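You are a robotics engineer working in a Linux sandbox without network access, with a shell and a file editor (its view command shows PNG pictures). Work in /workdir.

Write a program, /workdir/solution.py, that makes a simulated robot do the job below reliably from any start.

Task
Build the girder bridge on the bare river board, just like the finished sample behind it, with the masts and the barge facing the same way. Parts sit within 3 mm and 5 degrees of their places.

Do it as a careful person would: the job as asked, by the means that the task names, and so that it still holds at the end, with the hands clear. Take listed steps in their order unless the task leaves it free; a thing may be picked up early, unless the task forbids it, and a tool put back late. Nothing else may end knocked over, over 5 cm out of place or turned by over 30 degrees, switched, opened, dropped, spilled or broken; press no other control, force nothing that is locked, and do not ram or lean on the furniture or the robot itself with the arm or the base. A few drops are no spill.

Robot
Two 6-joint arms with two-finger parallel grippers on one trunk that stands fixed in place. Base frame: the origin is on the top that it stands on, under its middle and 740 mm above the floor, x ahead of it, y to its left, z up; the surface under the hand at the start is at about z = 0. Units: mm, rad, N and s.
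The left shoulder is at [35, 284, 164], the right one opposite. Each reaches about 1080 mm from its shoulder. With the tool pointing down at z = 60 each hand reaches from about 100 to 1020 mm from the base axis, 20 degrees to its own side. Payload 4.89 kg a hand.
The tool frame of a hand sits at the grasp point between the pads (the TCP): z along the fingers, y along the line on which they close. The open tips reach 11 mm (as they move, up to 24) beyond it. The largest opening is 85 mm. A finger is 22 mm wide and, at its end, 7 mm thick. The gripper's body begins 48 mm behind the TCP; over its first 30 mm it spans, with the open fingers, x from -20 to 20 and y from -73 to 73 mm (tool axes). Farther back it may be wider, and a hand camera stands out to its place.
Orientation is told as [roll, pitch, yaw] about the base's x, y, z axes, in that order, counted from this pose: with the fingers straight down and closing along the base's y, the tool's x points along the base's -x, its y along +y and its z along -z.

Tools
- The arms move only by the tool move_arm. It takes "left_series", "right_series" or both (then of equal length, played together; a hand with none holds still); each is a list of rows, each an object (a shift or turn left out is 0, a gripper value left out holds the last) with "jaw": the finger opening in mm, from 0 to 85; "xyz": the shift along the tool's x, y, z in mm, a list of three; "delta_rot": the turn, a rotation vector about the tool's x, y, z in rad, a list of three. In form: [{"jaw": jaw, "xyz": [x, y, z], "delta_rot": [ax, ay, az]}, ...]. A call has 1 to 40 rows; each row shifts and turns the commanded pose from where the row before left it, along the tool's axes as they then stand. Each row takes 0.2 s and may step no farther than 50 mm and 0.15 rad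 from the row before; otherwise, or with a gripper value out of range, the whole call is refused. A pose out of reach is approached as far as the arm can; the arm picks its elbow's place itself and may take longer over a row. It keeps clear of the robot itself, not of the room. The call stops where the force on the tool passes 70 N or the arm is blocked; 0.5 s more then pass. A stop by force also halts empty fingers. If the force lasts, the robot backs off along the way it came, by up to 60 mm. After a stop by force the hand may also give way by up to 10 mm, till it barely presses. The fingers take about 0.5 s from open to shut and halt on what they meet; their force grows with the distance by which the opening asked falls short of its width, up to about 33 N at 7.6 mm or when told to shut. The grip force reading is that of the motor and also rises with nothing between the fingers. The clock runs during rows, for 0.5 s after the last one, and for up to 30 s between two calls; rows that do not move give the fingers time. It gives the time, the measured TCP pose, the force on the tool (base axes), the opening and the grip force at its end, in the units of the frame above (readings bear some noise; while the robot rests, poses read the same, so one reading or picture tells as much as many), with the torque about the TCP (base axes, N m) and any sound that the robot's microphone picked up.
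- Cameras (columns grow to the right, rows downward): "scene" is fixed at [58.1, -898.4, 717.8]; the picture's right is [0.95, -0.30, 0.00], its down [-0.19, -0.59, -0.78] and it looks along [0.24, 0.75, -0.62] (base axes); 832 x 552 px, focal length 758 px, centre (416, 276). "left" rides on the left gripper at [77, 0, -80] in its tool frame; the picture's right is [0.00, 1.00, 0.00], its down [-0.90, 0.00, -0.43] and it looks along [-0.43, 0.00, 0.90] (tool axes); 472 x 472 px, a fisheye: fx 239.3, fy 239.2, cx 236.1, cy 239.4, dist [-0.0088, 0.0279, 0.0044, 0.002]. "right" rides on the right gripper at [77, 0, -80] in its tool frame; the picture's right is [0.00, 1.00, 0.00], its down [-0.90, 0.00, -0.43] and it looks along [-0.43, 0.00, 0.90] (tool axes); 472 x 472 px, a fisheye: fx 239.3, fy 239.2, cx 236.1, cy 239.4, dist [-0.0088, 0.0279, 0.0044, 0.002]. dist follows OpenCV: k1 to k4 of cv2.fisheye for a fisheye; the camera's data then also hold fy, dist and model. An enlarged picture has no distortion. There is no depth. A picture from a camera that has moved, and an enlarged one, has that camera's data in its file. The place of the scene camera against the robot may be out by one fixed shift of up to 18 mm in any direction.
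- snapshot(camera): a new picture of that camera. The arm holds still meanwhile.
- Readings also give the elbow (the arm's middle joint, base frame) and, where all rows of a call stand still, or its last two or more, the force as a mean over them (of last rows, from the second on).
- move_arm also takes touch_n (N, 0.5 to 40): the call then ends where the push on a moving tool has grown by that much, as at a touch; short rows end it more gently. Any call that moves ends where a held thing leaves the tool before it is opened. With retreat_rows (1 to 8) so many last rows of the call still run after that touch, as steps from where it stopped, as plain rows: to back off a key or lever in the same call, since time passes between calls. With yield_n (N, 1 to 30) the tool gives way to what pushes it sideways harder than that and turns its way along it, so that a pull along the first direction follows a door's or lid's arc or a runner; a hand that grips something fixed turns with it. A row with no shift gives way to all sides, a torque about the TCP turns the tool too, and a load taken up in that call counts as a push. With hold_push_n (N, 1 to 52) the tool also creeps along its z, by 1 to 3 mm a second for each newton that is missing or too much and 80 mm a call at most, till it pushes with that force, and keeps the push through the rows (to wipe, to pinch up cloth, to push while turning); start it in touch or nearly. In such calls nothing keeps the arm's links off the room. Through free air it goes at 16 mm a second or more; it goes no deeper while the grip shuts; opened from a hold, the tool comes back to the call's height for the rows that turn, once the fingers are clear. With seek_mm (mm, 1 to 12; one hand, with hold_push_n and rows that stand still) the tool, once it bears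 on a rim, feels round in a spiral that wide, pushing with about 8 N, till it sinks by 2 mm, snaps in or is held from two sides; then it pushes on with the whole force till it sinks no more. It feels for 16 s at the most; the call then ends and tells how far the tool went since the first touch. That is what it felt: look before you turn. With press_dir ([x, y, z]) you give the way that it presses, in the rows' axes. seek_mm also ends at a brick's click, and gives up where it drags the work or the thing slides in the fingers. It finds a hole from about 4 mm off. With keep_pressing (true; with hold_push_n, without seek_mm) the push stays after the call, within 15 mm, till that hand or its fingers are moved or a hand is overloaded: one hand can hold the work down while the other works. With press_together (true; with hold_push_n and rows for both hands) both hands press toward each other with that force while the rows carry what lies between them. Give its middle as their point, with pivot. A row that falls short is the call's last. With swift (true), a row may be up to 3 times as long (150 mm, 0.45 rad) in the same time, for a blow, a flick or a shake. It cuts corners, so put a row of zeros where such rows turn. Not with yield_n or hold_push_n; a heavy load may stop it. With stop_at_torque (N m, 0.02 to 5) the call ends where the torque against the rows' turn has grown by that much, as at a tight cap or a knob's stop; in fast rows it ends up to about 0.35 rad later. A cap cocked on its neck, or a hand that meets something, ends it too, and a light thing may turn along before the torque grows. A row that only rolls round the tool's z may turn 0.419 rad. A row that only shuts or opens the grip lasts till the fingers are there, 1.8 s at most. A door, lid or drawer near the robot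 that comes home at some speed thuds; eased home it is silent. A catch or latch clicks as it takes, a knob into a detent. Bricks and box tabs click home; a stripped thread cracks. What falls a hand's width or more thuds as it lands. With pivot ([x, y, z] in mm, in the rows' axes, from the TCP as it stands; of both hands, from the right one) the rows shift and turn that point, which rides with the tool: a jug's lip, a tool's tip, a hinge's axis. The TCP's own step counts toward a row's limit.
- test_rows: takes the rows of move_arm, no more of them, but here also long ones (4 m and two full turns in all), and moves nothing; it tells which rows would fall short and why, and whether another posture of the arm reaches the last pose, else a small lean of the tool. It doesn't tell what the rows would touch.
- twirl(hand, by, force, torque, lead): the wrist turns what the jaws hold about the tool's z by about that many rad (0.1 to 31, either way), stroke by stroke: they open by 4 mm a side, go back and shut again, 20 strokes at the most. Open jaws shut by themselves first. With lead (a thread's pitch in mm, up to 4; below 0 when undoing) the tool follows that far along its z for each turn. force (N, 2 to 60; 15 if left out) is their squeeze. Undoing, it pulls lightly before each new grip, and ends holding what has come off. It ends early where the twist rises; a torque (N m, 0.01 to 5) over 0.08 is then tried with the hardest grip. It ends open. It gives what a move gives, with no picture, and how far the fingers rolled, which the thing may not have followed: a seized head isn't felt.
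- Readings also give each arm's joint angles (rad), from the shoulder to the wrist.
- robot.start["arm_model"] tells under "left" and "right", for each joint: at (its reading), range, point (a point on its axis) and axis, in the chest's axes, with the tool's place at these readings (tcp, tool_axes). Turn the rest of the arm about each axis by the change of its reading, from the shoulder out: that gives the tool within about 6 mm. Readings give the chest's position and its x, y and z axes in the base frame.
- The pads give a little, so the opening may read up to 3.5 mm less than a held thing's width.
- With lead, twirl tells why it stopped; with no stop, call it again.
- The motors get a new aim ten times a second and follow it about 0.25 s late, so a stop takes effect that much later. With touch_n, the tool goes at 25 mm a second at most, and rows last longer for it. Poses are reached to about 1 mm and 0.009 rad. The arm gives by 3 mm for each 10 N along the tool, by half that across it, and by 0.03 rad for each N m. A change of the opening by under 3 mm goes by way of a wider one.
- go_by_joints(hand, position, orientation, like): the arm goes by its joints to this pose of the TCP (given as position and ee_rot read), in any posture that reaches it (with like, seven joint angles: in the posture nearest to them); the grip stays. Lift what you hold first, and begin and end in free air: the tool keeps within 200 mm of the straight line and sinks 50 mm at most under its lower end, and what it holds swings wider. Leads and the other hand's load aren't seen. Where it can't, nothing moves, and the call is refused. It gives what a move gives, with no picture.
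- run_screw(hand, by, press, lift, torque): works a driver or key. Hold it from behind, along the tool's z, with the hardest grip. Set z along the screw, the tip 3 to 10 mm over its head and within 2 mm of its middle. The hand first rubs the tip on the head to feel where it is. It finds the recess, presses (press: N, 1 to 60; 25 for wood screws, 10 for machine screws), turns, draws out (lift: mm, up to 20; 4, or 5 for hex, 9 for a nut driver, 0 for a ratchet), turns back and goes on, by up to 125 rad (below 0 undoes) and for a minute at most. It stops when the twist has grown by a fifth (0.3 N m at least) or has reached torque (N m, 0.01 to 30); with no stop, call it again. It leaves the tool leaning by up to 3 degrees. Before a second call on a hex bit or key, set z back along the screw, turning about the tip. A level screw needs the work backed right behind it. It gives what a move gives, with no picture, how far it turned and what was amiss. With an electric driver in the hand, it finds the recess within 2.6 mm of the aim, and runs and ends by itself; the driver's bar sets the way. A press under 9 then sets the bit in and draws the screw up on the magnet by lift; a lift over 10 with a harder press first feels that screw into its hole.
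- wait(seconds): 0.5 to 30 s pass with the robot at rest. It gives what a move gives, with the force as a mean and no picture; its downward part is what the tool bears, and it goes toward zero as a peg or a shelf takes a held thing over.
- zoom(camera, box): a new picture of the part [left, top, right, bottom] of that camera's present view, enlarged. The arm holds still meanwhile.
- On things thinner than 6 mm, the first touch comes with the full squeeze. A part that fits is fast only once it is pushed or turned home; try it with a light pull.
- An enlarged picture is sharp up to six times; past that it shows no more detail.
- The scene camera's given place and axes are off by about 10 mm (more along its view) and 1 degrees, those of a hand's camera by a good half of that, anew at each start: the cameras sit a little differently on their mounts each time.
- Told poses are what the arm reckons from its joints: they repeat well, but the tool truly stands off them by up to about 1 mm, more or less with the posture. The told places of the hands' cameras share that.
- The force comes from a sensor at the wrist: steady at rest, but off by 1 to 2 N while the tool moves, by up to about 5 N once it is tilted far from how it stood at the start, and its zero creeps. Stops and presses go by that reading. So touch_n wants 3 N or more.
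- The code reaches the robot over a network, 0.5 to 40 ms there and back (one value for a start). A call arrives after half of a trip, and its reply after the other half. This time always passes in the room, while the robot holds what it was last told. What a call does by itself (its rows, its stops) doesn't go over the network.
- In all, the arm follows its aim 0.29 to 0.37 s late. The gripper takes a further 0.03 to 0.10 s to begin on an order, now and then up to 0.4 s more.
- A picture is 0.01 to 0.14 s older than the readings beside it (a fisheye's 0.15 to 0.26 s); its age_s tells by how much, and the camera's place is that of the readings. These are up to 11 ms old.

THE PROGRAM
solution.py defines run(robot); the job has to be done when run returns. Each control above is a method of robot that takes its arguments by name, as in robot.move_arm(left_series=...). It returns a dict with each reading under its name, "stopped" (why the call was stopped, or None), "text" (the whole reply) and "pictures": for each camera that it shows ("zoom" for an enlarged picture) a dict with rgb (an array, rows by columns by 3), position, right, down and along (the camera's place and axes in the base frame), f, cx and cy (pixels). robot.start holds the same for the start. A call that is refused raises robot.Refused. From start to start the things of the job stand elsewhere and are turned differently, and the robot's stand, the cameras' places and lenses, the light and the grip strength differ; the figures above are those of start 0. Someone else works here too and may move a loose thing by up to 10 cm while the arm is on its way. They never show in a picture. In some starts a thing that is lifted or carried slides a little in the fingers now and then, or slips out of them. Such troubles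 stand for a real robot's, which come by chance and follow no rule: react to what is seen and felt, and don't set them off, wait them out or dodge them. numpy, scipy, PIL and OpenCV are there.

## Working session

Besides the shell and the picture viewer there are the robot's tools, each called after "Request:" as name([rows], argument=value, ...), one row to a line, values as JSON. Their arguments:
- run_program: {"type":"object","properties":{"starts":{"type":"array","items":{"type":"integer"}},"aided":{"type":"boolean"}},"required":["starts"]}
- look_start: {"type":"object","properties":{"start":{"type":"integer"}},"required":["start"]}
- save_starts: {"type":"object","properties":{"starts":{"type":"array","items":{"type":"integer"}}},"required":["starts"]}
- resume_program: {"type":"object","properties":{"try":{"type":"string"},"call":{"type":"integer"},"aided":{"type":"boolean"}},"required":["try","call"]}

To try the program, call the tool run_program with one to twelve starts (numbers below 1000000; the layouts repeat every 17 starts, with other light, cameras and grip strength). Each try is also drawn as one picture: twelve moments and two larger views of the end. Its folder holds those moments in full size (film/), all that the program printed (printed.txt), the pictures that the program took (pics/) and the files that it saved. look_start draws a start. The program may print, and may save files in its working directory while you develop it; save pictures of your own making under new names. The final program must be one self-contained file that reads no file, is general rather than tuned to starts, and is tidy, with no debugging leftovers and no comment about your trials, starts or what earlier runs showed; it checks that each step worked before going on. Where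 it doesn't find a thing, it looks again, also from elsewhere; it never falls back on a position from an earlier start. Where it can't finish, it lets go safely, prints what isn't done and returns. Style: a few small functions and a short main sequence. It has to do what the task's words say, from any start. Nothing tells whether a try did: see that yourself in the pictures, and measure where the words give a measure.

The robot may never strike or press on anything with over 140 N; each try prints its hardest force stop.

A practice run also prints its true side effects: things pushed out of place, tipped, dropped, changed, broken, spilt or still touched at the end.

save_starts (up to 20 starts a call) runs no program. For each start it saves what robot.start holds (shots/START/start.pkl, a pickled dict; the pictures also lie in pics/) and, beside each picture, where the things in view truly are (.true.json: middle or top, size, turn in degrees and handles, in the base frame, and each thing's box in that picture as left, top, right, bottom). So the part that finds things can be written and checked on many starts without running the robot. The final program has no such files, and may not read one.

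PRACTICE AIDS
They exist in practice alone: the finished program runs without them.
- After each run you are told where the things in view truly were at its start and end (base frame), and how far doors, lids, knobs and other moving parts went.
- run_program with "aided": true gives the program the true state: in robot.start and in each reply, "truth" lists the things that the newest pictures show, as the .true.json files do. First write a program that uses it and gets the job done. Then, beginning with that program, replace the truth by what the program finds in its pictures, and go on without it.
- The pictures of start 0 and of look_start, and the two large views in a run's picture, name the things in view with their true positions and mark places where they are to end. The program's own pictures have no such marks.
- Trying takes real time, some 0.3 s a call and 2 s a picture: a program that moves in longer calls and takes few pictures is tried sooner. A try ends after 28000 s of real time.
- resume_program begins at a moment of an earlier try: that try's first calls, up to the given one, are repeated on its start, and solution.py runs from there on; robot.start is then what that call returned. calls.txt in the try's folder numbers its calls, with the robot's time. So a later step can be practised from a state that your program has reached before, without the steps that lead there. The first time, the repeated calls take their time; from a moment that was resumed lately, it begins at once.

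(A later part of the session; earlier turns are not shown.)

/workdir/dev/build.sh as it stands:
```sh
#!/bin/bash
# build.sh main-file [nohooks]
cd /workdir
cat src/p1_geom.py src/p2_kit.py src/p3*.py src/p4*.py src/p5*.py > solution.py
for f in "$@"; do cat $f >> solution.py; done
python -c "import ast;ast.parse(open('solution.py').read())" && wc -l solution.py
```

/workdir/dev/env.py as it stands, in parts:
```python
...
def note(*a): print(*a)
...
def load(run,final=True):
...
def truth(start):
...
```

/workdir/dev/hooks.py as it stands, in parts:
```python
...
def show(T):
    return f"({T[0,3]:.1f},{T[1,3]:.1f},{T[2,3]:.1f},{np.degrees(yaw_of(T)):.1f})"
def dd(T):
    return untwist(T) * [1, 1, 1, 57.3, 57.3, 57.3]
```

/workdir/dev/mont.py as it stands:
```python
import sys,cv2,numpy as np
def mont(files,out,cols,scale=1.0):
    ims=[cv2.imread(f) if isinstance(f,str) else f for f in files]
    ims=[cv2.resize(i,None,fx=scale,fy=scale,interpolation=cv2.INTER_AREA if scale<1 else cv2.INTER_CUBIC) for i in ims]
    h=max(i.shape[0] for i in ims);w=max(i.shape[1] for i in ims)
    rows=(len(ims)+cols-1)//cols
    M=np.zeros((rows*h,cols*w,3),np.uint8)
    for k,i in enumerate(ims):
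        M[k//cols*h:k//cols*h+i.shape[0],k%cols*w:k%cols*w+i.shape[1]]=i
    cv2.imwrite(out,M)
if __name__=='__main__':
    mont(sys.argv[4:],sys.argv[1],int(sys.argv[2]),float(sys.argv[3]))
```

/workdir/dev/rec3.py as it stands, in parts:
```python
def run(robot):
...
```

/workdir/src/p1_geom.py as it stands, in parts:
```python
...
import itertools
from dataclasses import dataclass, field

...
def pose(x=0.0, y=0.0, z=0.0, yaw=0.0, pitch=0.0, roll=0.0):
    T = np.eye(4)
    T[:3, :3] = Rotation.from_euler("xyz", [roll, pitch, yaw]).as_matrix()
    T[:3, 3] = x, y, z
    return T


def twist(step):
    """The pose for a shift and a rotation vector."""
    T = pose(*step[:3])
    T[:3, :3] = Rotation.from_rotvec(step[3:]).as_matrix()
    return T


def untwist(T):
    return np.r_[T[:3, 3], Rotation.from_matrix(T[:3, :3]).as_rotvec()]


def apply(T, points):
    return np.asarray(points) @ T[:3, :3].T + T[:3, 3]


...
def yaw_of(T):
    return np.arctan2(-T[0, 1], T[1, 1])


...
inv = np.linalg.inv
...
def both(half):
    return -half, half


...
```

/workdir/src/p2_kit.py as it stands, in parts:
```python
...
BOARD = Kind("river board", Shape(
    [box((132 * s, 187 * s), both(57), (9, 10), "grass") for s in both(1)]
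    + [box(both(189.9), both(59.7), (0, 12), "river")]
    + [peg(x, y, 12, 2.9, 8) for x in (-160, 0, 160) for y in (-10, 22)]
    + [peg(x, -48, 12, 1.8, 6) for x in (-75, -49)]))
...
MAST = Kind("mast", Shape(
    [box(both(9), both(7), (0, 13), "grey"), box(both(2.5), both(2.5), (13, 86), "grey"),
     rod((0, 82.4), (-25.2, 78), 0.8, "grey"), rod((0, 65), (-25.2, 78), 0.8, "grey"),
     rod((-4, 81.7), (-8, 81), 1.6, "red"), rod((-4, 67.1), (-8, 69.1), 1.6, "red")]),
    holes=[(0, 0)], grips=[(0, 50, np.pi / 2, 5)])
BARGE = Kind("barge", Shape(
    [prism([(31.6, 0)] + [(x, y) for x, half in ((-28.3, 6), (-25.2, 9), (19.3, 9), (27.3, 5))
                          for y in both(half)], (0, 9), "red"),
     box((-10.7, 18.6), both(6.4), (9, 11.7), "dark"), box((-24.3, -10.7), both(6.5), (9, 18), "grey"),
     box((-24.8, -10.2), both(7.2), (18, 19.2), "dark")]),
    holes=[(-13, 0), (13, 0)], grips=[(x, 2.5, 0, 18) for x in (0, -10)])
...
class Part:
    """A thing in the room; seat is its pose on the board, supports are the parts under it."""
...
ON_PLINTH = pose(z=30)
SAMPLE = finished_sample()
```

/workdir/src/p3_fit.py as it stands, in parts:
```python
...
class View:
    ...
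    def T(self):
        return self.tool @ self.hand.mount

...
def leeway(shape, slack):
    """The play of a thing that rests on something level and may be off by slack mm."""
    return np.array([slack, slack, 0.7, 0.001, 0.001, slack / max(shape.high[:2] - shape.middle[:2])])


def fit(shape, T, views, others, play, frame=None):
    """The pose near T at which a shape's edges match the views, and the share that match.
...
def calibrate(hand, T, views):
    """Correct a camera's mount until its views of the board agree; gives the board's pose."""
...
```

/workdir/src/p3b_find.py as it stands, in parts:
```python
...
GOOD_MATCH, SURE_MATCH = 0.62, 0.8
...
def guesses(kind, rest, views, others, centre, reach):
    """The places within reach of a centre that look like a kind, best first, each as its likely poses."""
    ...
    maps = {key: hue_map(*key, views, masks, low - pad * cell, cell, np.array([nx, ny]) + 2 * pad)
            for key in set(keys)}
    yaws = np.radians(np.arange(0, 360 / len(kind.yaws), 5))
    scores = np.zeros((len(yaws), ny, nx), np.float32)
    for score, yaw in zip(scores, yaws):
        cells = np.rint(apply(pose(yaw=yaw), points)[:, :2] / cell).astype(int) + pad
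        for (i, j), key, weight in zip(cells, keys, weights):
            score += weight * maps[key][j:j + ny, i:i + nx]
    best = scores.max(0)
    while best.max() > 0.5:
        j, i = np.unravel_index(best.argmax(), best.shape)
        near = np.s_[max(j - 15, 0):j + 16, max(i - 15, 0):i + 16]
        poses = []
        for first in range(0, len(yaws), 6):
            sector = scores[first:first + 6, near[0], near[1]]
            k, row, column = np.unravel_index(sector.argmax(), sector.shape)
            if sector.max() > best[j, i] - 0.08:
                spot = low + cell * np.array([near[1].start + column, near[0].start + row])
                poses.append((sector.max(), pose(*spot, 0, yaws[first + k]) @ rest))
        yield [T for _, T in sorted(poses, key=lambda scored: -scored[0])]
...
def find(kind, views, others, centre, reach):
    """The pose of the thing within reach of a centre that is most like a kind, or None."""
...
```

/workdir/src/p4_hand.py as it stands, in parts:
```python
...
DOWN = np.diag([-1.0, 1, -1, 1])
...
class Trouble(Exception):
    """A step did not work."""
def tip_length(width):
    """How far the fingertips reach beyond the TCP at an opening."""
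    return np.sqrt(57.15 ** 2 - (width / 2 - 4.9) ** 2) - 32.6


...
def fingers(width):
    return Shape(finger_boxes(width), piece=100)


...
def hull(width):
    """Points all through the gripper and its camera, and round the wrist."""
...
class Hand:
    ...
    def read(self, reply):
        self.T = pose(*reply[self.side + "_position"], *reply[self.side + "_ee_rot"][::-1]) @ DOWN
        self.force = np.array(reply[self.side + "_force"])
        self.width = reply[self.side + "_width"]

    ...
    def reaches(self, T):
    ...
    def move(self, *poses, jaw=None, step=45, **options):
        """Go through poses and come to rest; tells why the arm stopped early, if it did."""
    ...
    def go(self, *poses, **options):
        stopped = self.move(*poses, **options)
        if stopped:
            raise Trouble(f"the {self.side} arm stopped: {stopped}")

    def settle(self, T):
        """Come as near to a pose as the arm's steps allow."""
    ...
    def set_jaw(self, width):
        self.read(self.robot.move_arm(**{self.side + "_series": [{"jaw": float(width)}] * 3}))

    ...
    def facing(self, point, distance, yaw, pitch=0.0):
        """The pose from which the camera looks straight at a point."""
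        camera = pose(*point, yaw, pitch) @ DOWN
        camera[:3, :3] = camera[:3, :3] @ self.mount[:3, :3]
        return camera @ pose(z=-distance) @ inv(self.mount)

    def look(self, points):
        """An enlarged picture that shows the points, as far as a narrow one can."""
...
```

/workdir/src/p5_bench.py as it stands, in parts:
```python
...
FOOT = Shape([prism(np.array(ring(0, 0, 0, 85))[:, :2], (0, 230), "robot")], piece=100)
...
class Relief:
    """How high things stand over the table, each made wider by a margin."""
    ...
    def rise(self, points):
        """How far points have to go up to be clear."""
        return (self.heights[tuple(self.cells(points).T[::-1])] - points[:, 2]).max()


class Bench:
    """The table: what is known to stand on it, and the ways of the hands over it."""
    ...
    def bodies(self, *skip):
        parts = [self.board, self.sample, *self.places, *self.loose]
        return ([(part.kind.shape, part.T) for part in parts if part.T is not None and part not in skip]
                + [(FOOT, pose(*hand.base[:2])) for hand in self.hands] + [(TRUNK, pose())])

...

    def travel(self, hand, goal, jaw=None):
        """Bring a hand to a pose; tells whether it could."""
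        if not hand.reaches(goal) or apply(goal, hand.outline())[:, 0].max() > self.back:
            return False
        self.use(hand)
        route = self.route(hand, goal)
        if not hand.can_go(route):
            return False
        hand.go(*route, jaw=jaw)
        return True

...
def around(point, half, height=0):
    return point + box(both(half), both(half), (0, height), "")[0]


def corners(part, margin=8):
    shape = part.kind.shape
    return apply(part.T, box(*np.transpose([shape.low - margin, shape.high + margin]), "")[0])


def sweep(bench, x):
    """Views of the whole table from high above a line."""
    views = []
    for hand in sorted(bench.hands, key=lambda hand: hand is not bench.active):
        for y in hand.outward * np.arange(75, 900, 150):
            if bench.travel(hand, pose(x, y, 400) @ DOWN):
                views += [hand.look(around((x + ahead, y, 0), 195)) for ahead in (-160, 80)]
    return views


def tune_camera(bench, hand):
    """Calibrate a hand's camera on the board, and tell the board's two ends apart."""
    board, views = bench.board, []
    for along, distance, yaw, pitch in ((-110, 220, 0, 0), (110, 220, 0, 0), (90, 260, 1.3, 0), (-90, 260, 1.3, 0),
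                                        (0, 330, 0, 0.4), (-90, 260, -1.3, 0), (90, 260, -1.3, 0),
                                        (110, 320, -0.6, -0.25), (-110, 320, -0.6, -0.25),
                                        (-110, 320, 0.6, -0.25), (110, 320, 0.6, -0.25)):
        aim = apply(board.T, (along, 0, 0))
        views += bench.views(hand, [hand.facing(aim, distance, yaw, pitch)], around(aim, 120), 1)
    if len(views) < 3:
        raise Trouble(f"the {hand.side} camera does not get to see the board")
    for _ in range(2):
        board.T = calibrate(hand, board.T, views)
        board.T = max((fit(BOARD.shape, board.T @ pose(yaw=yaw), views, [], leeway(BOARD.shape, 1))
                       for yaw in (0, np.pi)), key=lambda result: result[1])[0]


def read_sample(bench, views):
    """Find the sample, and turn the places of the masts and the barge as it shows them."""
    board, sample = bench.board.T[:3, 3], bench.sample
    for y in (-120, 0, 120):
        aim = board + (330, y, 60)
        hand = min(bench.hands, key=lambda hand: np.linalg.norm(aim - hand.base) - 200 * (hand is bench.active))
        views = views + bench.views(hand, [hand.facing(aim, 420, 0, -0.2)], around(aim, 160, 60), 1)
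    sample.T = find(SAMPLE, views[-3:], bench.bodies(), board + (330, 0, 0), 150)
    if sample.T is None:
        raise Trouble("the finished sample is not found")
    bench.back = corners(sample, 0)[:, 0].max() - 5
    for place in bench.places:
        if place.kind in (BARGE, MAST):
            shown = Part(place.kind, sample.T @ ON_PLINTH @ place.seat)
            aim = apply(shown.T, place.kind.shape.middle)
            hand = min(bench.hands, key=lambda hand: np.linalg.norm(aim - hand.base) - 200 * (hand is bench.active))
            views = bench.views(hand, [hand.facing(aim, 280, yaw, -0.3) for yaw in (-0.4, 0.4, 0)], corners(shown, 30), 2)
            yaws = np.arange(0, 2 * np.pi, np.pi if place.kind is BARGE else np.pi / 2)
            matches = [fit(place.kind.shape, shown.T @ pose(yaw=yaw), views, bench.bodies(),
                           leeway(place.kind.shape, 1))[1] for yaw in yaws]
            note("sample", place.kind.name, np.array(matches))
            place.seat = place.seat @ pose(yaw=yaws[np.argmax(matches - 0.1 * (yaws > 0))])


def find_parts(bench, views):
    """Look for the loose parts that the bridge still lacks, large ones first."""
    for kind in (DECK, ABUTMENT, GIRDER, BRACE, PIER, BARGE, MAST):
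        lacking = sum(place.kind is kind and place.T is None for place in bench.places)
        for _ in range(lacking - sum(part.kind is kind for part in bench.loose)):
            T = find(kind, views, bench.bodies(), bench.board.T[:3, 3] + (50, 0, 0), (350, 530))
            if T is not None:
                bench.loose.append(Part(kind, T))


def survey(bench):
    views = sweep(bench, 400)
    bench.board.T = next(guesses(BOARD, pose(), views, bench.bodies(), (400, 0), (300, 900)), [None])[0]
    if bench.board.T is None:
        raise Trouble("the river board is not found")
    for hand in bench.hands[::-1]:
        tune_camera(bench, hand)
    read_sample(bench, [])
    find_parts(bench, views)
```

View /tmp/m.png

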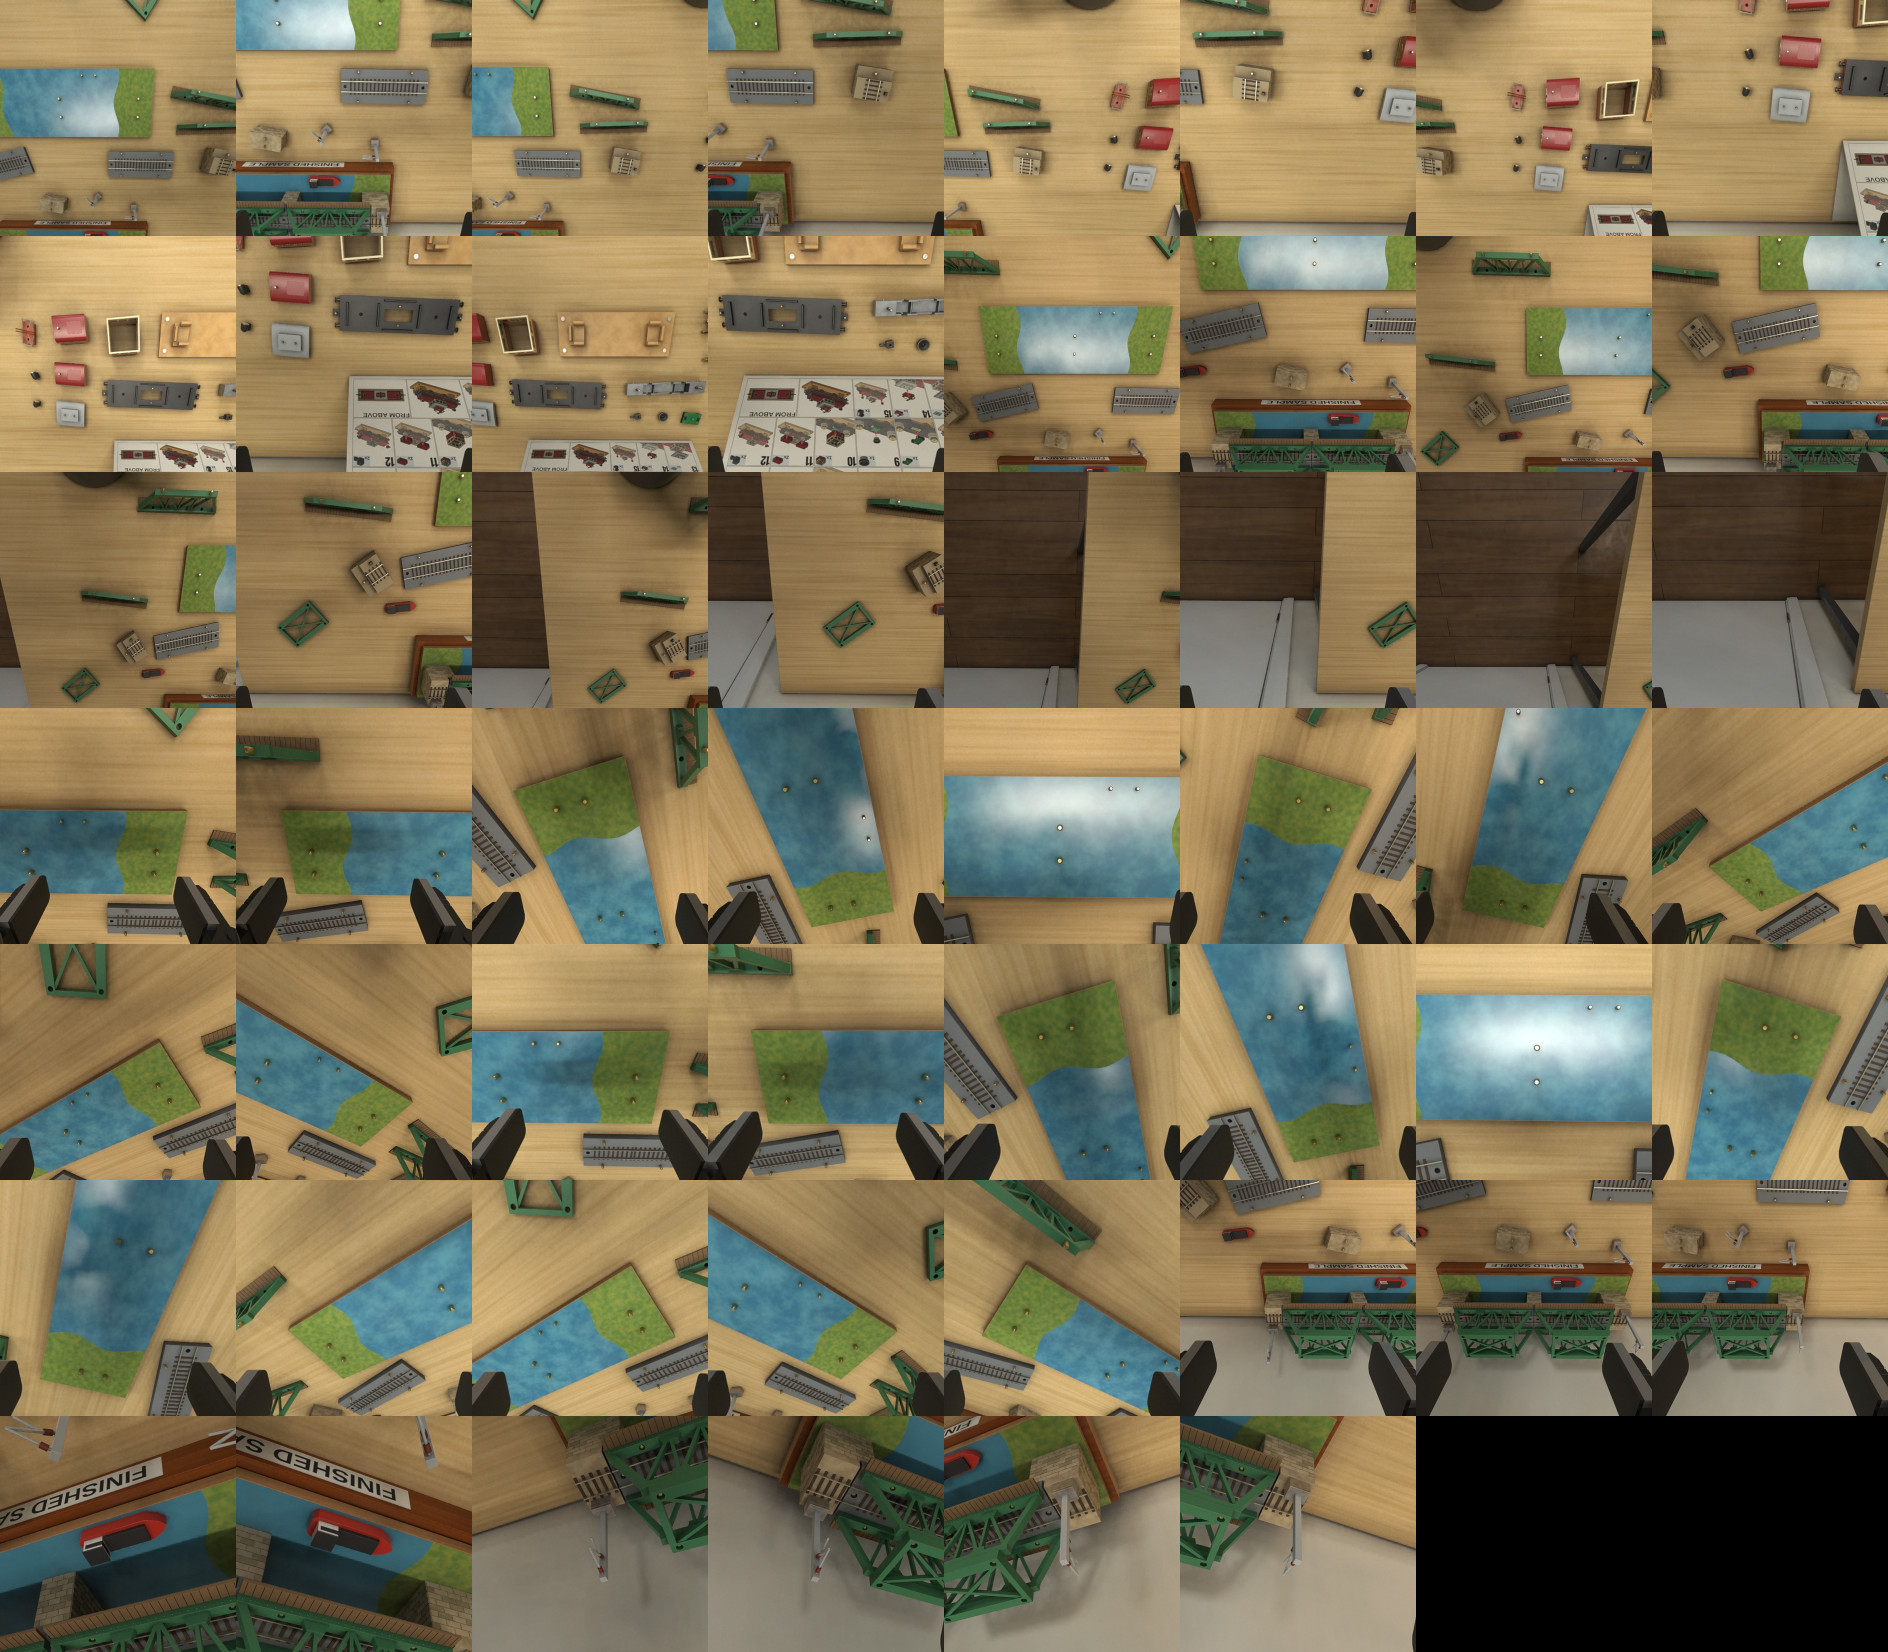

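```bash
cd /workdir && cat > /tmp/t9.py <<'E'
exec(open('/workdir/dev/env.py').read())
import cProfile,pstats
V,hs=load('011_start0')
for s,m in pickle.load(open('/workdir/runs/011_start0/mounts.pkl','rb')).items(): hs[s].mount=m
B=pose(278.7,-50,-0.4,-np.pi/2);known=[(BOARD.shape,B),(FOOT,pose(60,420)),(FOOT,pose(60,-420))]
def tm(n,f):
    t=time.time();r=f();print(n,round(time.time()-t,2));return r
tm('hues',lambda:[v.hues for v in V[:24]])
tm('guess board',lambda:next(guesses(BOARD,pose(),V[:24],known[1:],(400,0),(300,900))))
tm('cal',lambda:calibrate(hs['left'],B,V[34:45]))
S=tm('sample',lambda:find(SAMPLE,V[45:48],known,B[:3,3]+(330,0,0),150));print(S[:3,3])
known.append((SAMPLE.shape,S))
tm('relief',lambda:Relief(known,24))
tm('relief',lambda:Relief(known,6))
cProfile.run('find(MAST,V[:24],known,B[:3,3]+(50,0,0),(350,530))','/tmp/prof');pstats.Stats('/tmp/prof').sort_stats('cumtime').print_stats(14)
E
OMP_NUM_THREADS=1 python /tmp/t9.py | cut -c1-150
```

```text
hues 1.48
guess board 0.2
cal 1.19
sample 8.31
[614.14 -50.44   0.3 ]
relief 0.04
relief 0.01
Wed Dec 23 12:51:44 2026    /tmp/prof

         3287491 function calls in 10.661 seconds

   Ordered by: cumulative time
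   List reduced from 198 to 14 due to restriction <14>

   ncalls  tottime  percall  cumtime  percall filename:lineno(function)
        1    0.000    0.000   10.661   10.661 {built-in method builtins.exec}
        1    0.000    0.000   10.660   10.660 <string>:1(<module>)
        1    0.002    0.002   10.660   10.660 /workdir/src/p3b_find.py:65(find)
       60    0.066    0.001    8.474    0.141 /workdir/src/p3_fit.py:137(fit)
     2478    0.526    0.000    6.149    0.002 /workdir/src/p3_fit.py:84(__init__)
     2478    0.163    0.000    4.349    0.002 /workdir/src/p3_fit.py:63(visible_edges)
     2478    0.082    0.000    3.659    0.001 /workdir/src/p3_fit.py:56(cast_all)
    14988    1.836    0.000    3.569    0.000 /workdir/src/p1_geom.py:144(cast)
        6    0.716    0.119    2.184    0.364 /workdir/src/p3b_find.py:33(guesses)
      120    0.004    0.000    1.685    0.014 {built-in method builtins.sum}
      946    0.003    0.000    1.681    0.002 /workdir/src/p3_fit.py:149(<genexpr>)
      826    1.112    0.001    1.678    0.002 /workdir/src/p3_fit.py:114(votes)
       23    0.050    0.002    1.316    0.057 /workdir/src/p3b_find.py:21(hue_map)
      552    1.152    0.002    1.152    0.002 {warpPerspective}
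```

```bash
cd /workdir && cat > /tmp/t9.py <<'E'
exec(open('/workdir/dev/env.py').read())
V,hs=load('011_start0')
for s,m in pickle.load(open('/workdir/runs/011_start0/mounts.pkl','rb')).items(): hs[s].mount=m
P=truth(0);B=[p for p in P if p.kind is BOARD][0].T
known=[(SAMPLE.shape,B@pose(0,335)),(FOOT,pose(60,420)),(FOOT,pose(60,-420))]+[(p.kind.shape,p.T) for p in P if p.kind not in (BARGE,MAST)]
for k in (BARGE,MAST):
  for Ts in itertools.islice(guesses(k,pose(),V[:24],known,B[:3,3]+(50,0,0),(350,530)),5):
    print([(T[:2,3].round().tolist(),round(float(np.degrees(yaw_of(T)))),round(float(fit(k.shape,T,V[:24],known,leeway(k.shape,4))[1]),2)) for T in Ts])
b=[p for p in P if p.kind is BARGE][0]
print(b.T[:2,3],fit(BARGE.shape,b.T,V[:24],known,leeway(BARGE.shape,1))[1])
E
OMP_NUM_THREADS=1 python /tmp/t9.py | cut -c1-350
```

```text
[([485.0, -286.0], 95, 0.73)]
[([489.0, -90.0], 95, 0.51), ([491.0, -88.0], -75, 0.75), ([489.0, -88.0], -115, 0.76), ([489.0, -88.0], -125, 0.62), ([487.0, -88.0], 85, 0.64), ([495.0, -92.0], 55, 0.58), ([501.0, -80.0], 135, 0.5), ([495.0, -96.0], -155, 0.67), ([499.0, -76.0], 150, 0.47), ([501.0, -78.0], -30, 0.45), ([495.0, -94.0], 25, 0.49), ([499.0, -84.0], -40, 0.56)]
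[([415.0, -344.0], 175, 0.0), ([417.0, -344.0], 0, 0.0), ([417.0, -344.0], 180, 0.0), ([417.0, -344.0], -5, 0.0), ([425.0, -354.0], -150, 0.58), ([415.0, -344.0], 70, 0.0), ([407.0, -332.0], 30, 0.69), ([417.0, -346.0], -100, 0.65), ([405.0, -350.0], 100, 0.52), ([401.0, -354.0], -60, 0.56), ([401.0, -354.0], -65, 0.66), ([405.0, -354.0], 135, 0.46
[([485.0, 14.0], 155, 0.41), ([487.0, 22.0], -145, 0.42), ([483.0, 8.0], 125, 0.44), ([485.0, 22.0], -155, 0.42), ([481.0, 10.0], 115, 0.45), ([483.0, 26.0], -120, 0.44), ([491.0, 10.0], -20, 0.39), ([491.0, 8.0], -35, 0.4), ([471.0, 14.0], 15, 0.37), ([477.0, 8.0], 85, 0.53), ([471.0, 10.0], 50, 0.4), ([477.0, 26.0], -90, 0.45)]
[([403.0, 296.0], -105, 0.44), ([393.0, 310.0], -25, 0.48), ([389.0, 282.0], 10, 0.62), ([395.0, 312.0], 165, 0.54), ([403.0, 292.0], 85, 0.6), ([373.0, 300.0], -90, 0.75), ([405.0, 292.0], 90, 0.58), ([393.0, 314.0], 180, 0.37), ([395.0, 308.0], -35, 0.46), ([387.0, 288.0], 140, 0.65), ([393.0, 292.0], 30, 0.04), ([389.0, 300.0], -150, 0.68)]
[([477.0, 16.0], 135, 0.7), ([475.0, 16.0], -75, 0.8), ([477.0, 16.0], -30, 0.8), ([477.0, 16.0], 150, 0.71), ([477.0, 16.0], -165, 0.53), ([477.0, 16.0], -35, 0.8), ([477.0, 18.0], 115, 0.71), ([477.0, 18.0], -145, 0.52), ([477.0, 16.0], -100, 0.58), ([477.0, 16.0], 55, 0.56), ([477.0, 18.0], 60, 0.51), ([475.0, 16.0], 25, 0.5)]
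[([503.0, 110.0], 155, 0.62), ([503.0, 110.0], -165, 0.7), ([503.0, 110.0], 145, 0.63), ([505.0, 108.0], -30, 0.75), ([505.0, 110.0], -35, 0.74), ([503.0, 110.0], 5, 0.78), ([503.0, 110.0], -150, 0.63), ([505.0, 110.0], -105, 0.52), ([503.0, 110.0], -65, 0.51), ([505.0, 110.0], 65, 0.59), ([503.0, 110.0], 35, 0.66), ([505.0, 110.0], 115, 0.56)]
[([487.0, -300.0], 115, 0.39), ([487.0, -300.0], 125, 0.37), ([489.0, -300.0], 150, 0.33), ([487.0, -298.0], 85, 0.38), ([489.0, -300.0], -135, 0.34), ([485.0, -282.0], -175, 0.39), ([489.0, -300.0], -90, 0.4), ([485.0, -300.0], -15, 0.42), ([487.0, -302.0], 5, 0.44), ([487.0, -298.0], -110, 0.38), ([487.0, -298.0], 55, 0.4), ([487.0, -300.0], -35,
[([403.0, 478.0], -60, 0.37), ([403.0, 478.0], -65, 0.36), ([405.0, 478.0], -125, 0.37), ([405.0, 478.0], -120, 0.37), ([403.0, 478.0], -25, 0.33), ([401.0, 476.0], 0, 0.43), ([407.0, 476.0], 55, 0.33), ([407.0, 476.0], 60, 0.34), ([407.0, 476.0], 120, 0.36), ([405.0, 478.0], 165, 0.43), ([405.0, 478.0], 90, 0.35), ([403.0, 478.0], 180, 0.41)]
[([345.0, 478.0], 75, 0.34), ([345.0, 478.0], 105, 0.29), ([345.0, 478.0], 45, 0.4), ([343.0, 478.0], 25, 0.36), ([345.0, 478.0], 120, 0.33), ([343.0, 478.0], -15, 0.43), ([345.0, 478.0], -75, 0.39), ([343.0, 478.0], -145, 0.39), ([345.0, 478.0], -95, 0.32), ([345.0, 478.0], -35, 0.47), ([345.0, 478.0], 155, 0.37), ([343.0, 478.0], -155, 0.44)]
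[ 484.17 -285.64] 0.7332989679021288
```

```bash
cd /workdir && python - <<'E'
p='src/p3b_find.py';s=open(p).read()
s=s.replace('''    best = scores.max(0)
''','''    best = scores.max(0)
    for shape, T in others:
        cv2.fillConvexPoly(best, cv2.convexHull(np.int32((apply(T, shape.mids)[:, :2] - low) / cell)), 0)
''')
open(p,'w').write(s)

p='src/p5_bench.py';s=open(p).read()
i=s.index('def sweep');j=s.index('def tune_camera')
s=s[:i]+'''def sweep(bench, hand, spots):
    """Views from high above of the strips of the table that run across some spots."""
    views = []
    for x, y, _ in spots:
        for ahead, pitch in ((-110, 0.6), (190, 0.05)):
            aim = (x + ahead, y, 0)
            views += bench.views(hand, [hand.facing(aim, 500, 0, pitch)], around(aim, 200), 1)
    return views


def find_board(bench):
    views = []
    for hand in bench.hands:
        for y in hand.outward * np.array([600, 200]):
            views += bench.views(hand, [pose(400, y, 400, 0, 0.3) @ DOWN], around((350, y, 0), 330), 1)
    for poses in guesses(BOARD, pose(), views, bench.bodies(), (400, 0), (300, 900)):
        return poses[0]
    raise Trouble("the river board is not found")


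'''+s[j:]
i=s.index('def read_sample');j=s.index('def find_parts')
s=s[:i]+'''def read_sample(bench):
    """Find the sample, and turn the places of the masts and the barge as it shows them."""
    behind, sample, views = bench.board.T[:3, 3] + (330, 0, 60), bench.sample, []
    for aim in behind + np.outer(both(100), (0, 1, 0)):
        hand = bench.nearest(aim)
        views += bench.views(hand, [hand.facing(aim, 420, 0, -0.2)], around(aim, 160, 60), 1)
    sample.T = find(SAMPLE, views, bench.bodies(), behind, 150)
    if sample.T is None:
        raise Trouble("the finished sample is not found")
    bench.back = corners(sample, 0)[:, 0].max() - 5
    for place in bench.places:
        if place.kind in (BARGE, MAST):
            shape, shown = place.kind.shape, Part(place.kind, sample.T @ ON_PLINTH @ place.seat)
            aim = apply(shown.T, shape.middle)
            hand = bench.nearest(aim)
            views = bench.views(hand, [hand.facing(aim, 280, yaw, -0.3) for yaw in (-0.4, 0.4, 0)],
                                corners(shown, 30), 2)
            yaws = np.arange(0, 2 * np.pi, np.pi if place.kind is BARGE else np.pi / 2)
            matches = [fit(shape, shown.T @ pose(yaw=yaw), views, bench.bodies(), leeway(shape, 1))[1]
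                       for yaw in yaws]
            note("sample", place.kind.name, np.array(matches))
            place.seat = place.seat @ pose(yaw=yaws[np.argmax(matches - 0.1 * (yaws > 0))])


'''+s[j:]
i=s.index('def survey')
s=s[:i]+'''def survey(bench):
    bench.board.T, views = find_board(bench), []
    spots = bench.board.T[:3, 3] + np.outer(np.arange(-450, 451, 150), (0, 1, 0))
    for hand in bench.hands[::-1]:
        tune_camera(bench, hand)
        views += sweep(bench, hand, [spot for spot in spots if (spot[1] > 0) == (hand.outward > 0)])
    read_sample(bench)
    find_parts(bench, views)
'''
s=s.replace('''    def travel(self''','''    def nearest(self, point):
        """The hand to send to a point; the one at work is preferred."""
        return min(self.hands, key=lambda hand: np.linalg.norm(point - hand.base) - 300 * (hand is self.active))

    def travel(self''')
open(p,'w').write(s)
E
cat > src/p6_job.py <<'E'


# ---------------------------------------------------------------- choosing a grip

@dataclass
class Grip:
    """A way for a hand to hold a part: tool is the TCP's pose in the part's frame."""
    hand: Hand
    part: Part
    tool: np.ndarray
    width: float
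    cost: float

    @property
    def opening(self):
        return round(self.width + 12)


def grips(hand, part):
    for rank, (x, z, yaw, width) in enumerate(part.kind.grips):
        for flip, lean in itertools.product((0, np.pi), (0, 0.3, -0.3, 0.55, -0.55)):
            tips = pose(x, 0, z + 11 * abs(np.sin(lean)), yaw + flip, lean) @ DOWN
            yield Grip(hand, part, tips @ pose(z=-tip_length(width)), width, rank + 15 * abs(lean))


def hindrance(bench, reliefs, grip, T):
    """What speaks against holding a part at T with a grip; infinite where that cannot be done."""
    tool = T @ grip.tool
    if not all(grip.hand.reaches(pose(z=up) @ tool) for up in (0, 160)):
        return np.inf
    cloud = apply(tool, hull(grip.opening))
    if cloud[:, 0].max() > bench.back:
        return np.inf
    return next((cost for relief, cost in reliefs if relief.rise(cloud) < 0), np.inf)


def clearances(bench, *skip):
    return [(Relief(bench.bodies(*skip), margin), cost) for margin, cost in ((14, 0), (8, 3), (3, 12))]


def choose_grip(bench, parts, hands, goal):
    """The best grip on one of the parts with which it can also be set down at a goal, or None."""
    choices = []
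    for part in parts:
        reliefs = clearances(bench, part)
        for grip in itertools.chain(*[grips(hand, part) for hand in hands]):
            cost = grip.cost + 2 * (grip.hand is not bench.active) + hindrance(bench, reliefs, grip, part.T)
            if cost < np.inf:
                cost += min(hindrance(bench, reliefs, grip, goal @ pose(yaw=yaw)) for yaw in part.kind.yaws)
            if cost < np.inf:
                choices.append((cost + np.linalg.norm(goal[:2, 3] - part.T[:2, 3]) / 500, grip))
    return min(choices, key=lambda choice: choice[0], default=(0, None))[1]


# ---------------------------------------------------------------- picking up

def remeasure(bench, part, views, slack):
    """Correct a part's pose from views; tells whether they show it there."""
    T, match = fit(part.kind.shape, part.T, views, bench.bodies(part), leeway(part.kind.shape, slack))
    note("  remeasure", part.kind.name, show(T), match)
    if match > GOOD_MATCH:
        part.T = T
    return match > GOOD_MATCH


def look_at(bench, hand, part, tool, count=2):
    """Views of a part from either side of a pose of the tool."""
    aside = 55 + hand.width / 2 if hand.load else 60
    offsets = [(0, aside), (0, -aside), (50, 0), (-50, 0), (0, 0)]
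    return bench.views(hand, [tool @ pose(*offset) for offset in offsets], corners(part, 25), count)


def measure_load(bench, hand, view):
    """Find how the load lies in the fingers."""
    view, shape = replace(view, blocking=view.blocking[:1]), hand.load.kind.shape
    for play in ((2, 0.4, 2, 0.005, 0.03, 0.005), (8, 0.4, 8, 0.005, 0.2, 0.005)):
        T, match = fit(shape, view.tool @ hand.held, [view], bench.bodies(), np.array(play), view.tool)
        note("  load", dd(inv(view.tool) @ T @ inv(hand.held)), match)
        if match > GOOD_MATCH:
            hand.held = inv(view.tool) @ T
            return
    raise Trouble(f"the {hand.load.kind.name} is not as it should be in the hand")


def pick(bench, grip):
    hand, part = grip.hand, grip.part
    tool = part.T @ grip.tool
    hover = pose(z=part.kind.shape.high[2] + 12 - apply(tool, hull(grip.opening))[:, 2].min()) @ tool
    if not bench.travel(hand, hover, jaw=grip.opening):
        raise Trouble(f"the {hand.side} hand does not get to the {part.kind.name}")
    if not remeasure(bench, part, [hand.look(corners(part))], 3):
        raise Trouble(f"the {part.kind.name} is no longer there")
    tool = part.T @ grip.tool
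    hand.settle(pose(z=hand.T[2, 3] - tool[2, 3]) @ tool)
    hand.go(tool, step=5, touch_n=8)
    hand.set_jaw(0)
    note("  grip", dd(inv(tool) @ hand.T), hand.width, hand.force)
    if not -4 < hand.width - grip.width < 2:
        hand.set_jaw(grip.opening)
        raise Trouble(f"the fingers missed the {part.kind.name}")
    slip = untwist(inv(hand.T) @ part.T @ grip.tool) * (1, 0, 1, 0, 1, 0)
    hand.load, hand.held = part, twist(slip) @ inv(grip.tool)
    bench.loose.remove(part)


# ---------------------------------------------------------------- putting in place

HOVER = 13


def measure_site(bench, place, views):
    """Measure the board and the parts that carry a place; gives the pose that their pegs ask for."""
    board, before = bench.board, bench.board.T
    if not remeasure(bench, board, views, 3):
        raise Trouble("the river board is not where it was")
    for built in bench.places:
        if built.T is not None:
            built.T = board.T @ inv(before) @ built.T
    for support in place.supports:
        if support is not board:
            remeasure(bench, support, views, 0.7)
    holes = np.array([(x, y, 0.0) for x, y in place.kind.holes])
    T = place.supports[0].T @ inv(place.supports[0].seat) @ place.seat
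    misses = []
    for hole in apply(place.seat, holes):
        under = min(place.supports, key=lambda support: np.linalg.norm(support.seat[:3, 3] - hole))
        misses.append(apply(inv(T) @ under.T @ inv(under.seat), hole))
    misses = misses - holes
    return T @ pose(*misses.mean(0), np.cross(holes, misses)[:, 2].sum() / ((holes ** 2).sum() + 1))


def put(bench, grip, place):
    hand, reliefs = grip.hand, clearances(bench)
    goal = bench.board.T @ place.seat
    turn = min((pose(yaw=yaw) for yaw in place.kind.yaws), key=lambda turn: hindrance(bench, reliefs, grip, goal @ turn))
    site = Part(place.kind, goal)
    views = look_at(bench, hand, site, goal @ turn @ inv(hand.held))
    measure_load(bench, hand, views[-1])
    goal = measure_site(bench, place, views) @ turn
    if not bench.travel(hand, pose(z=HOVER) @ goal @ inv(hand.held)):
        raise Trouble(f"the {hand.side} hand does not get to the place of the {place.kind.name}")
    view = hand.look(corners(site, 15))
    measure_load(bench, hand, view)
    goal = measure_site(bench, place, [*views, view]) @ turn
    for nudge in ((0, 0), (1.2, 0), (-1.2, 0), (0, 1.2), (0, -1.2)):
        tool = goal @ pose(*nudge) @ inv(hand.held)
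        hand.settle(pose(z=HOVER - 2) @ tool)
        note("  settled", dd(inv(goal) @ hand.T @ hand.held), hand.force)
        stopped = hand.move(pose(z=tool[2, 3] - 4 - hand.T[2, 3]) @ hand.T, step=1, touch_n=8)
        note("  down", dd(inv(goal) @ hand.T @ hand.held), hand.force, stopped)
        if hand.T[2, 3] < tool[2, 3] + 2:
            break
        hand.go(pose(z=6) @ hand.T)
    else:
        raise Trouble(f"the {place.kind.name} does not go onto its pegs")
    hand.set_jaw(grip.opening)
    hand.load, place.T = None, goal @ inv(turn)
    views = look_at(bench, hand, place, hand.T)
    remeasure(bench, place, views, 2)
    note("  placed", dd(inv(bench.board.T @ place.seat) @ place.T))


def build(bench, place):
    goal = bench.board.T @ place.seat
    grip = choose_grip(bench, [part for part in bench.loose if part.kind is place.kind], bench.hands, goal)
    part, hand = grip.part, grip.hand
    note(place.kind.name, hand.side, show(part.T), "cost", grip.cost)
    views = look_at(bench, hand, part, part.T @ grip.tool)
    part.T = find(part.kind, views, bench.bodies(part), part.T[:3, 3], 30)
    note("  found", show(part.T))
    grip = choose_grip(bench, [part], bench.hands, goal)
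    pick(bench, grip)
    put(bench, grip, place)
E
sed -i 's/^from dataclasses import dataclass, field/from dataclasses import dataclass, replace/' src/p1_geom.py
sed -i 's#src/p5\*.py#src/p5*.py src/p6*.py#' dev/build.sh
cat > dev/main.py <<'E'


def run(robot):
    bench = Bench(robot)
    m = [h.mount for h in bench.hands]
    try:
        survey(bench)
    finally:
        _pk.dump({h.side: h.mount for h in bench.hands}, open('mounts.pkl', 'wb'))
    for h, a in zip(bench.hands, m): note(h.side, dd(inv(a) @ h.mount))
    note('board', show(bench.board.T), 'sample', show(bench.sample.T), len(bench.loose))
    note(' '.join(p.kind.name + show(p.T) for p in bench.loose))
    for place in bench.places:
        build(bench, place)
E
cat > /tmp/plan.py <<'E'
exec(open('/workdir/dev/env.py').read())
class R: pass
for s in range(17):
    r=R();r.start=pickle.load(open(f'/workdir/shots/{s}/start.pkl','rb'))
    b=Bench(r);P=truth(s);b.board.T=[p for p in P if p.kind is BOARD][0].T;b.loose=[p for p in P if p.kind is not BOARD]
    b.sample.T=b.board.T@pose(0,335);b.back=corners(b.sample,0)[:,0].max()-5
    out=[];t=time.time()
    for pl in b.places:
        goal=b.board.T@pl.seat
        g=choose_grip(b,[p for p in b.loose if p.kind is pl.kind],b.hands,goal)
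        if g is None:
            out.append(pl.kind.name[:3]+':NONE');b.loose.remove([p for p in b.loose if p.kind is pl.kind][0])
        else:
            rl=clearances(b,g.part)
            out.append(f"{pl.kind.name[:3]}:{g.hand.side[0]}{g.cost:.0f}/{hindrance(b,rl,g,g.part.T)}/{min(hindrance(b,rl,g,goal@pose(yaw=y)) for y in pl.kind.yaws)}".replace('0/0/0',''));b.active=g.hand;b.loose.remove(g.part)
        pl.T=goal
    print(s,' '.join(out),round(time.time()-t))
E
python /tmp/plan.py
```

```text
0 bar:l6/3/0 pie:l abu:l abu:l dec:l dec:l0/3/0 gir:l gir:l gir:l gir:l bra:l bra:r mas:r8/0/12 mas:r8/0/12 2
1 bar:l0/0/3 pie:l abu:l abu:l1/0/0 dec:l1/0/0 dec:l1/3/0 gir:l gir:l gir:l gir:r1/0/0 bra:r bra:r mas:r8/0/12 mas:r8/0/12 2
2 bar:l0/0/3 pie:l abu:l abu:l dec:l dec:l1/0/0 gir:l gir:l gir:l gir:r bra:r bra:l mas:l8/0/12 mas:l8/0/12 2
3 bar:NONE pie:l1/0/0 abu:l abu:r dec:r dec:r gir:r gir:r gir:r gir:l bra:l bra:r mas:r8/0/12 mas:r8/0/12 2
4 bar:l1/3/3 pie:r abu:r abu:r1/0/3 dec:r dec:r2/0/0 gir:r gir:r gir:r gir:r bra:r bra:r mas:l8/0/12 mas:l8/0/12 3
5 bar:l0/3/3 pie:l abu:l abu:r dec:r dec:r1/12/0 gir:r gir:r gir:r gir:l bra:l bra:r mas:r8/0/12 mas:r8/0/12 2
6 bar:r4/0/3 pie:r abu:r abu:r1/0/0 dec:r dec:r1/3/0 gir:r gir:r gir:r gir:r bra:r bra:r mas:r8/0/12 mas:r8/12/12 2
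7 bar:NONE pie:l abu:l abu:l dec:l dec:l2/3/0 gir:l gir:l gir:r gir:r2/0/0 bra:r bra:l mas:l8/0/12 mas:r8/0/12 2
8 bar:l0/3/3 pie:l0/3/0 abu:l1/0/0 abu:r dec:r dec:r gir:r gir:r gir:r0/3/0 gir:r bra:l bra:l mas:l8/0/12 mas:l8/0/12 2
9 bar:l0/3/3 pie:l abu:l abu:l dec:l dec:l1/0/0 gir:l gir:l gir:l gir:l bra:l bra:l mas:l8/0/12 mas:l8/0/12 2
10 bar:l1/3/3 pie:l abu:l abu:l dec:l dec:l6/3/0 gir:l gir:l gir:l gir:NONE bra:l bra:l mas:l8/12/12 mas:l8/0/12 2
11 bar:l0/0/3 pie:l0/3/0 abu:l abu:l dec:l dec:l2/3/0 gir:l gir:l gir:l gir:r bra:r bra:l mas:l8/0/12 mas:r8/0/12 2
12 bar:l0/0/3 pie:l abu:l abu:l dec:l dec:l4/3/0 gir:l gir:l gir:l gir:l1/0/0 bra:l bra:l mas:l8/0/12 mas:l8/0/12 3
13 bar:r6/3/0 pie:r abu:r abu:r dec:r dec:r4/3/0 gir:r gir:r gir:r gir:l1/0/0 bra:l bra:r mas:r8/0/12 mas:r8/0/12 2
14 bar:l0/0/3 pie:l abu:l abu:l4/0/0 dec:l dec:l gir:l gir:l gir:l1/0/0 gir:r bra:r bra:r mas:r8/0/12 mas:r8/0/12 2
15 bar:l6/12/0 pie:l abu:l abu:l4/0/0 dec:l dec:l gir:l gir:l gir:l gir:l bra:r bra:r mas:r8/0/12 mas:r8/0/12 3
16 bar:l4/0/3 pie:l abu:r abu:r dec:r dec:r gir:r gir:r gir:r gir:l4/0/0 bra:l bra:l mas:l8/0/12 mas:l8/0/12 2
```

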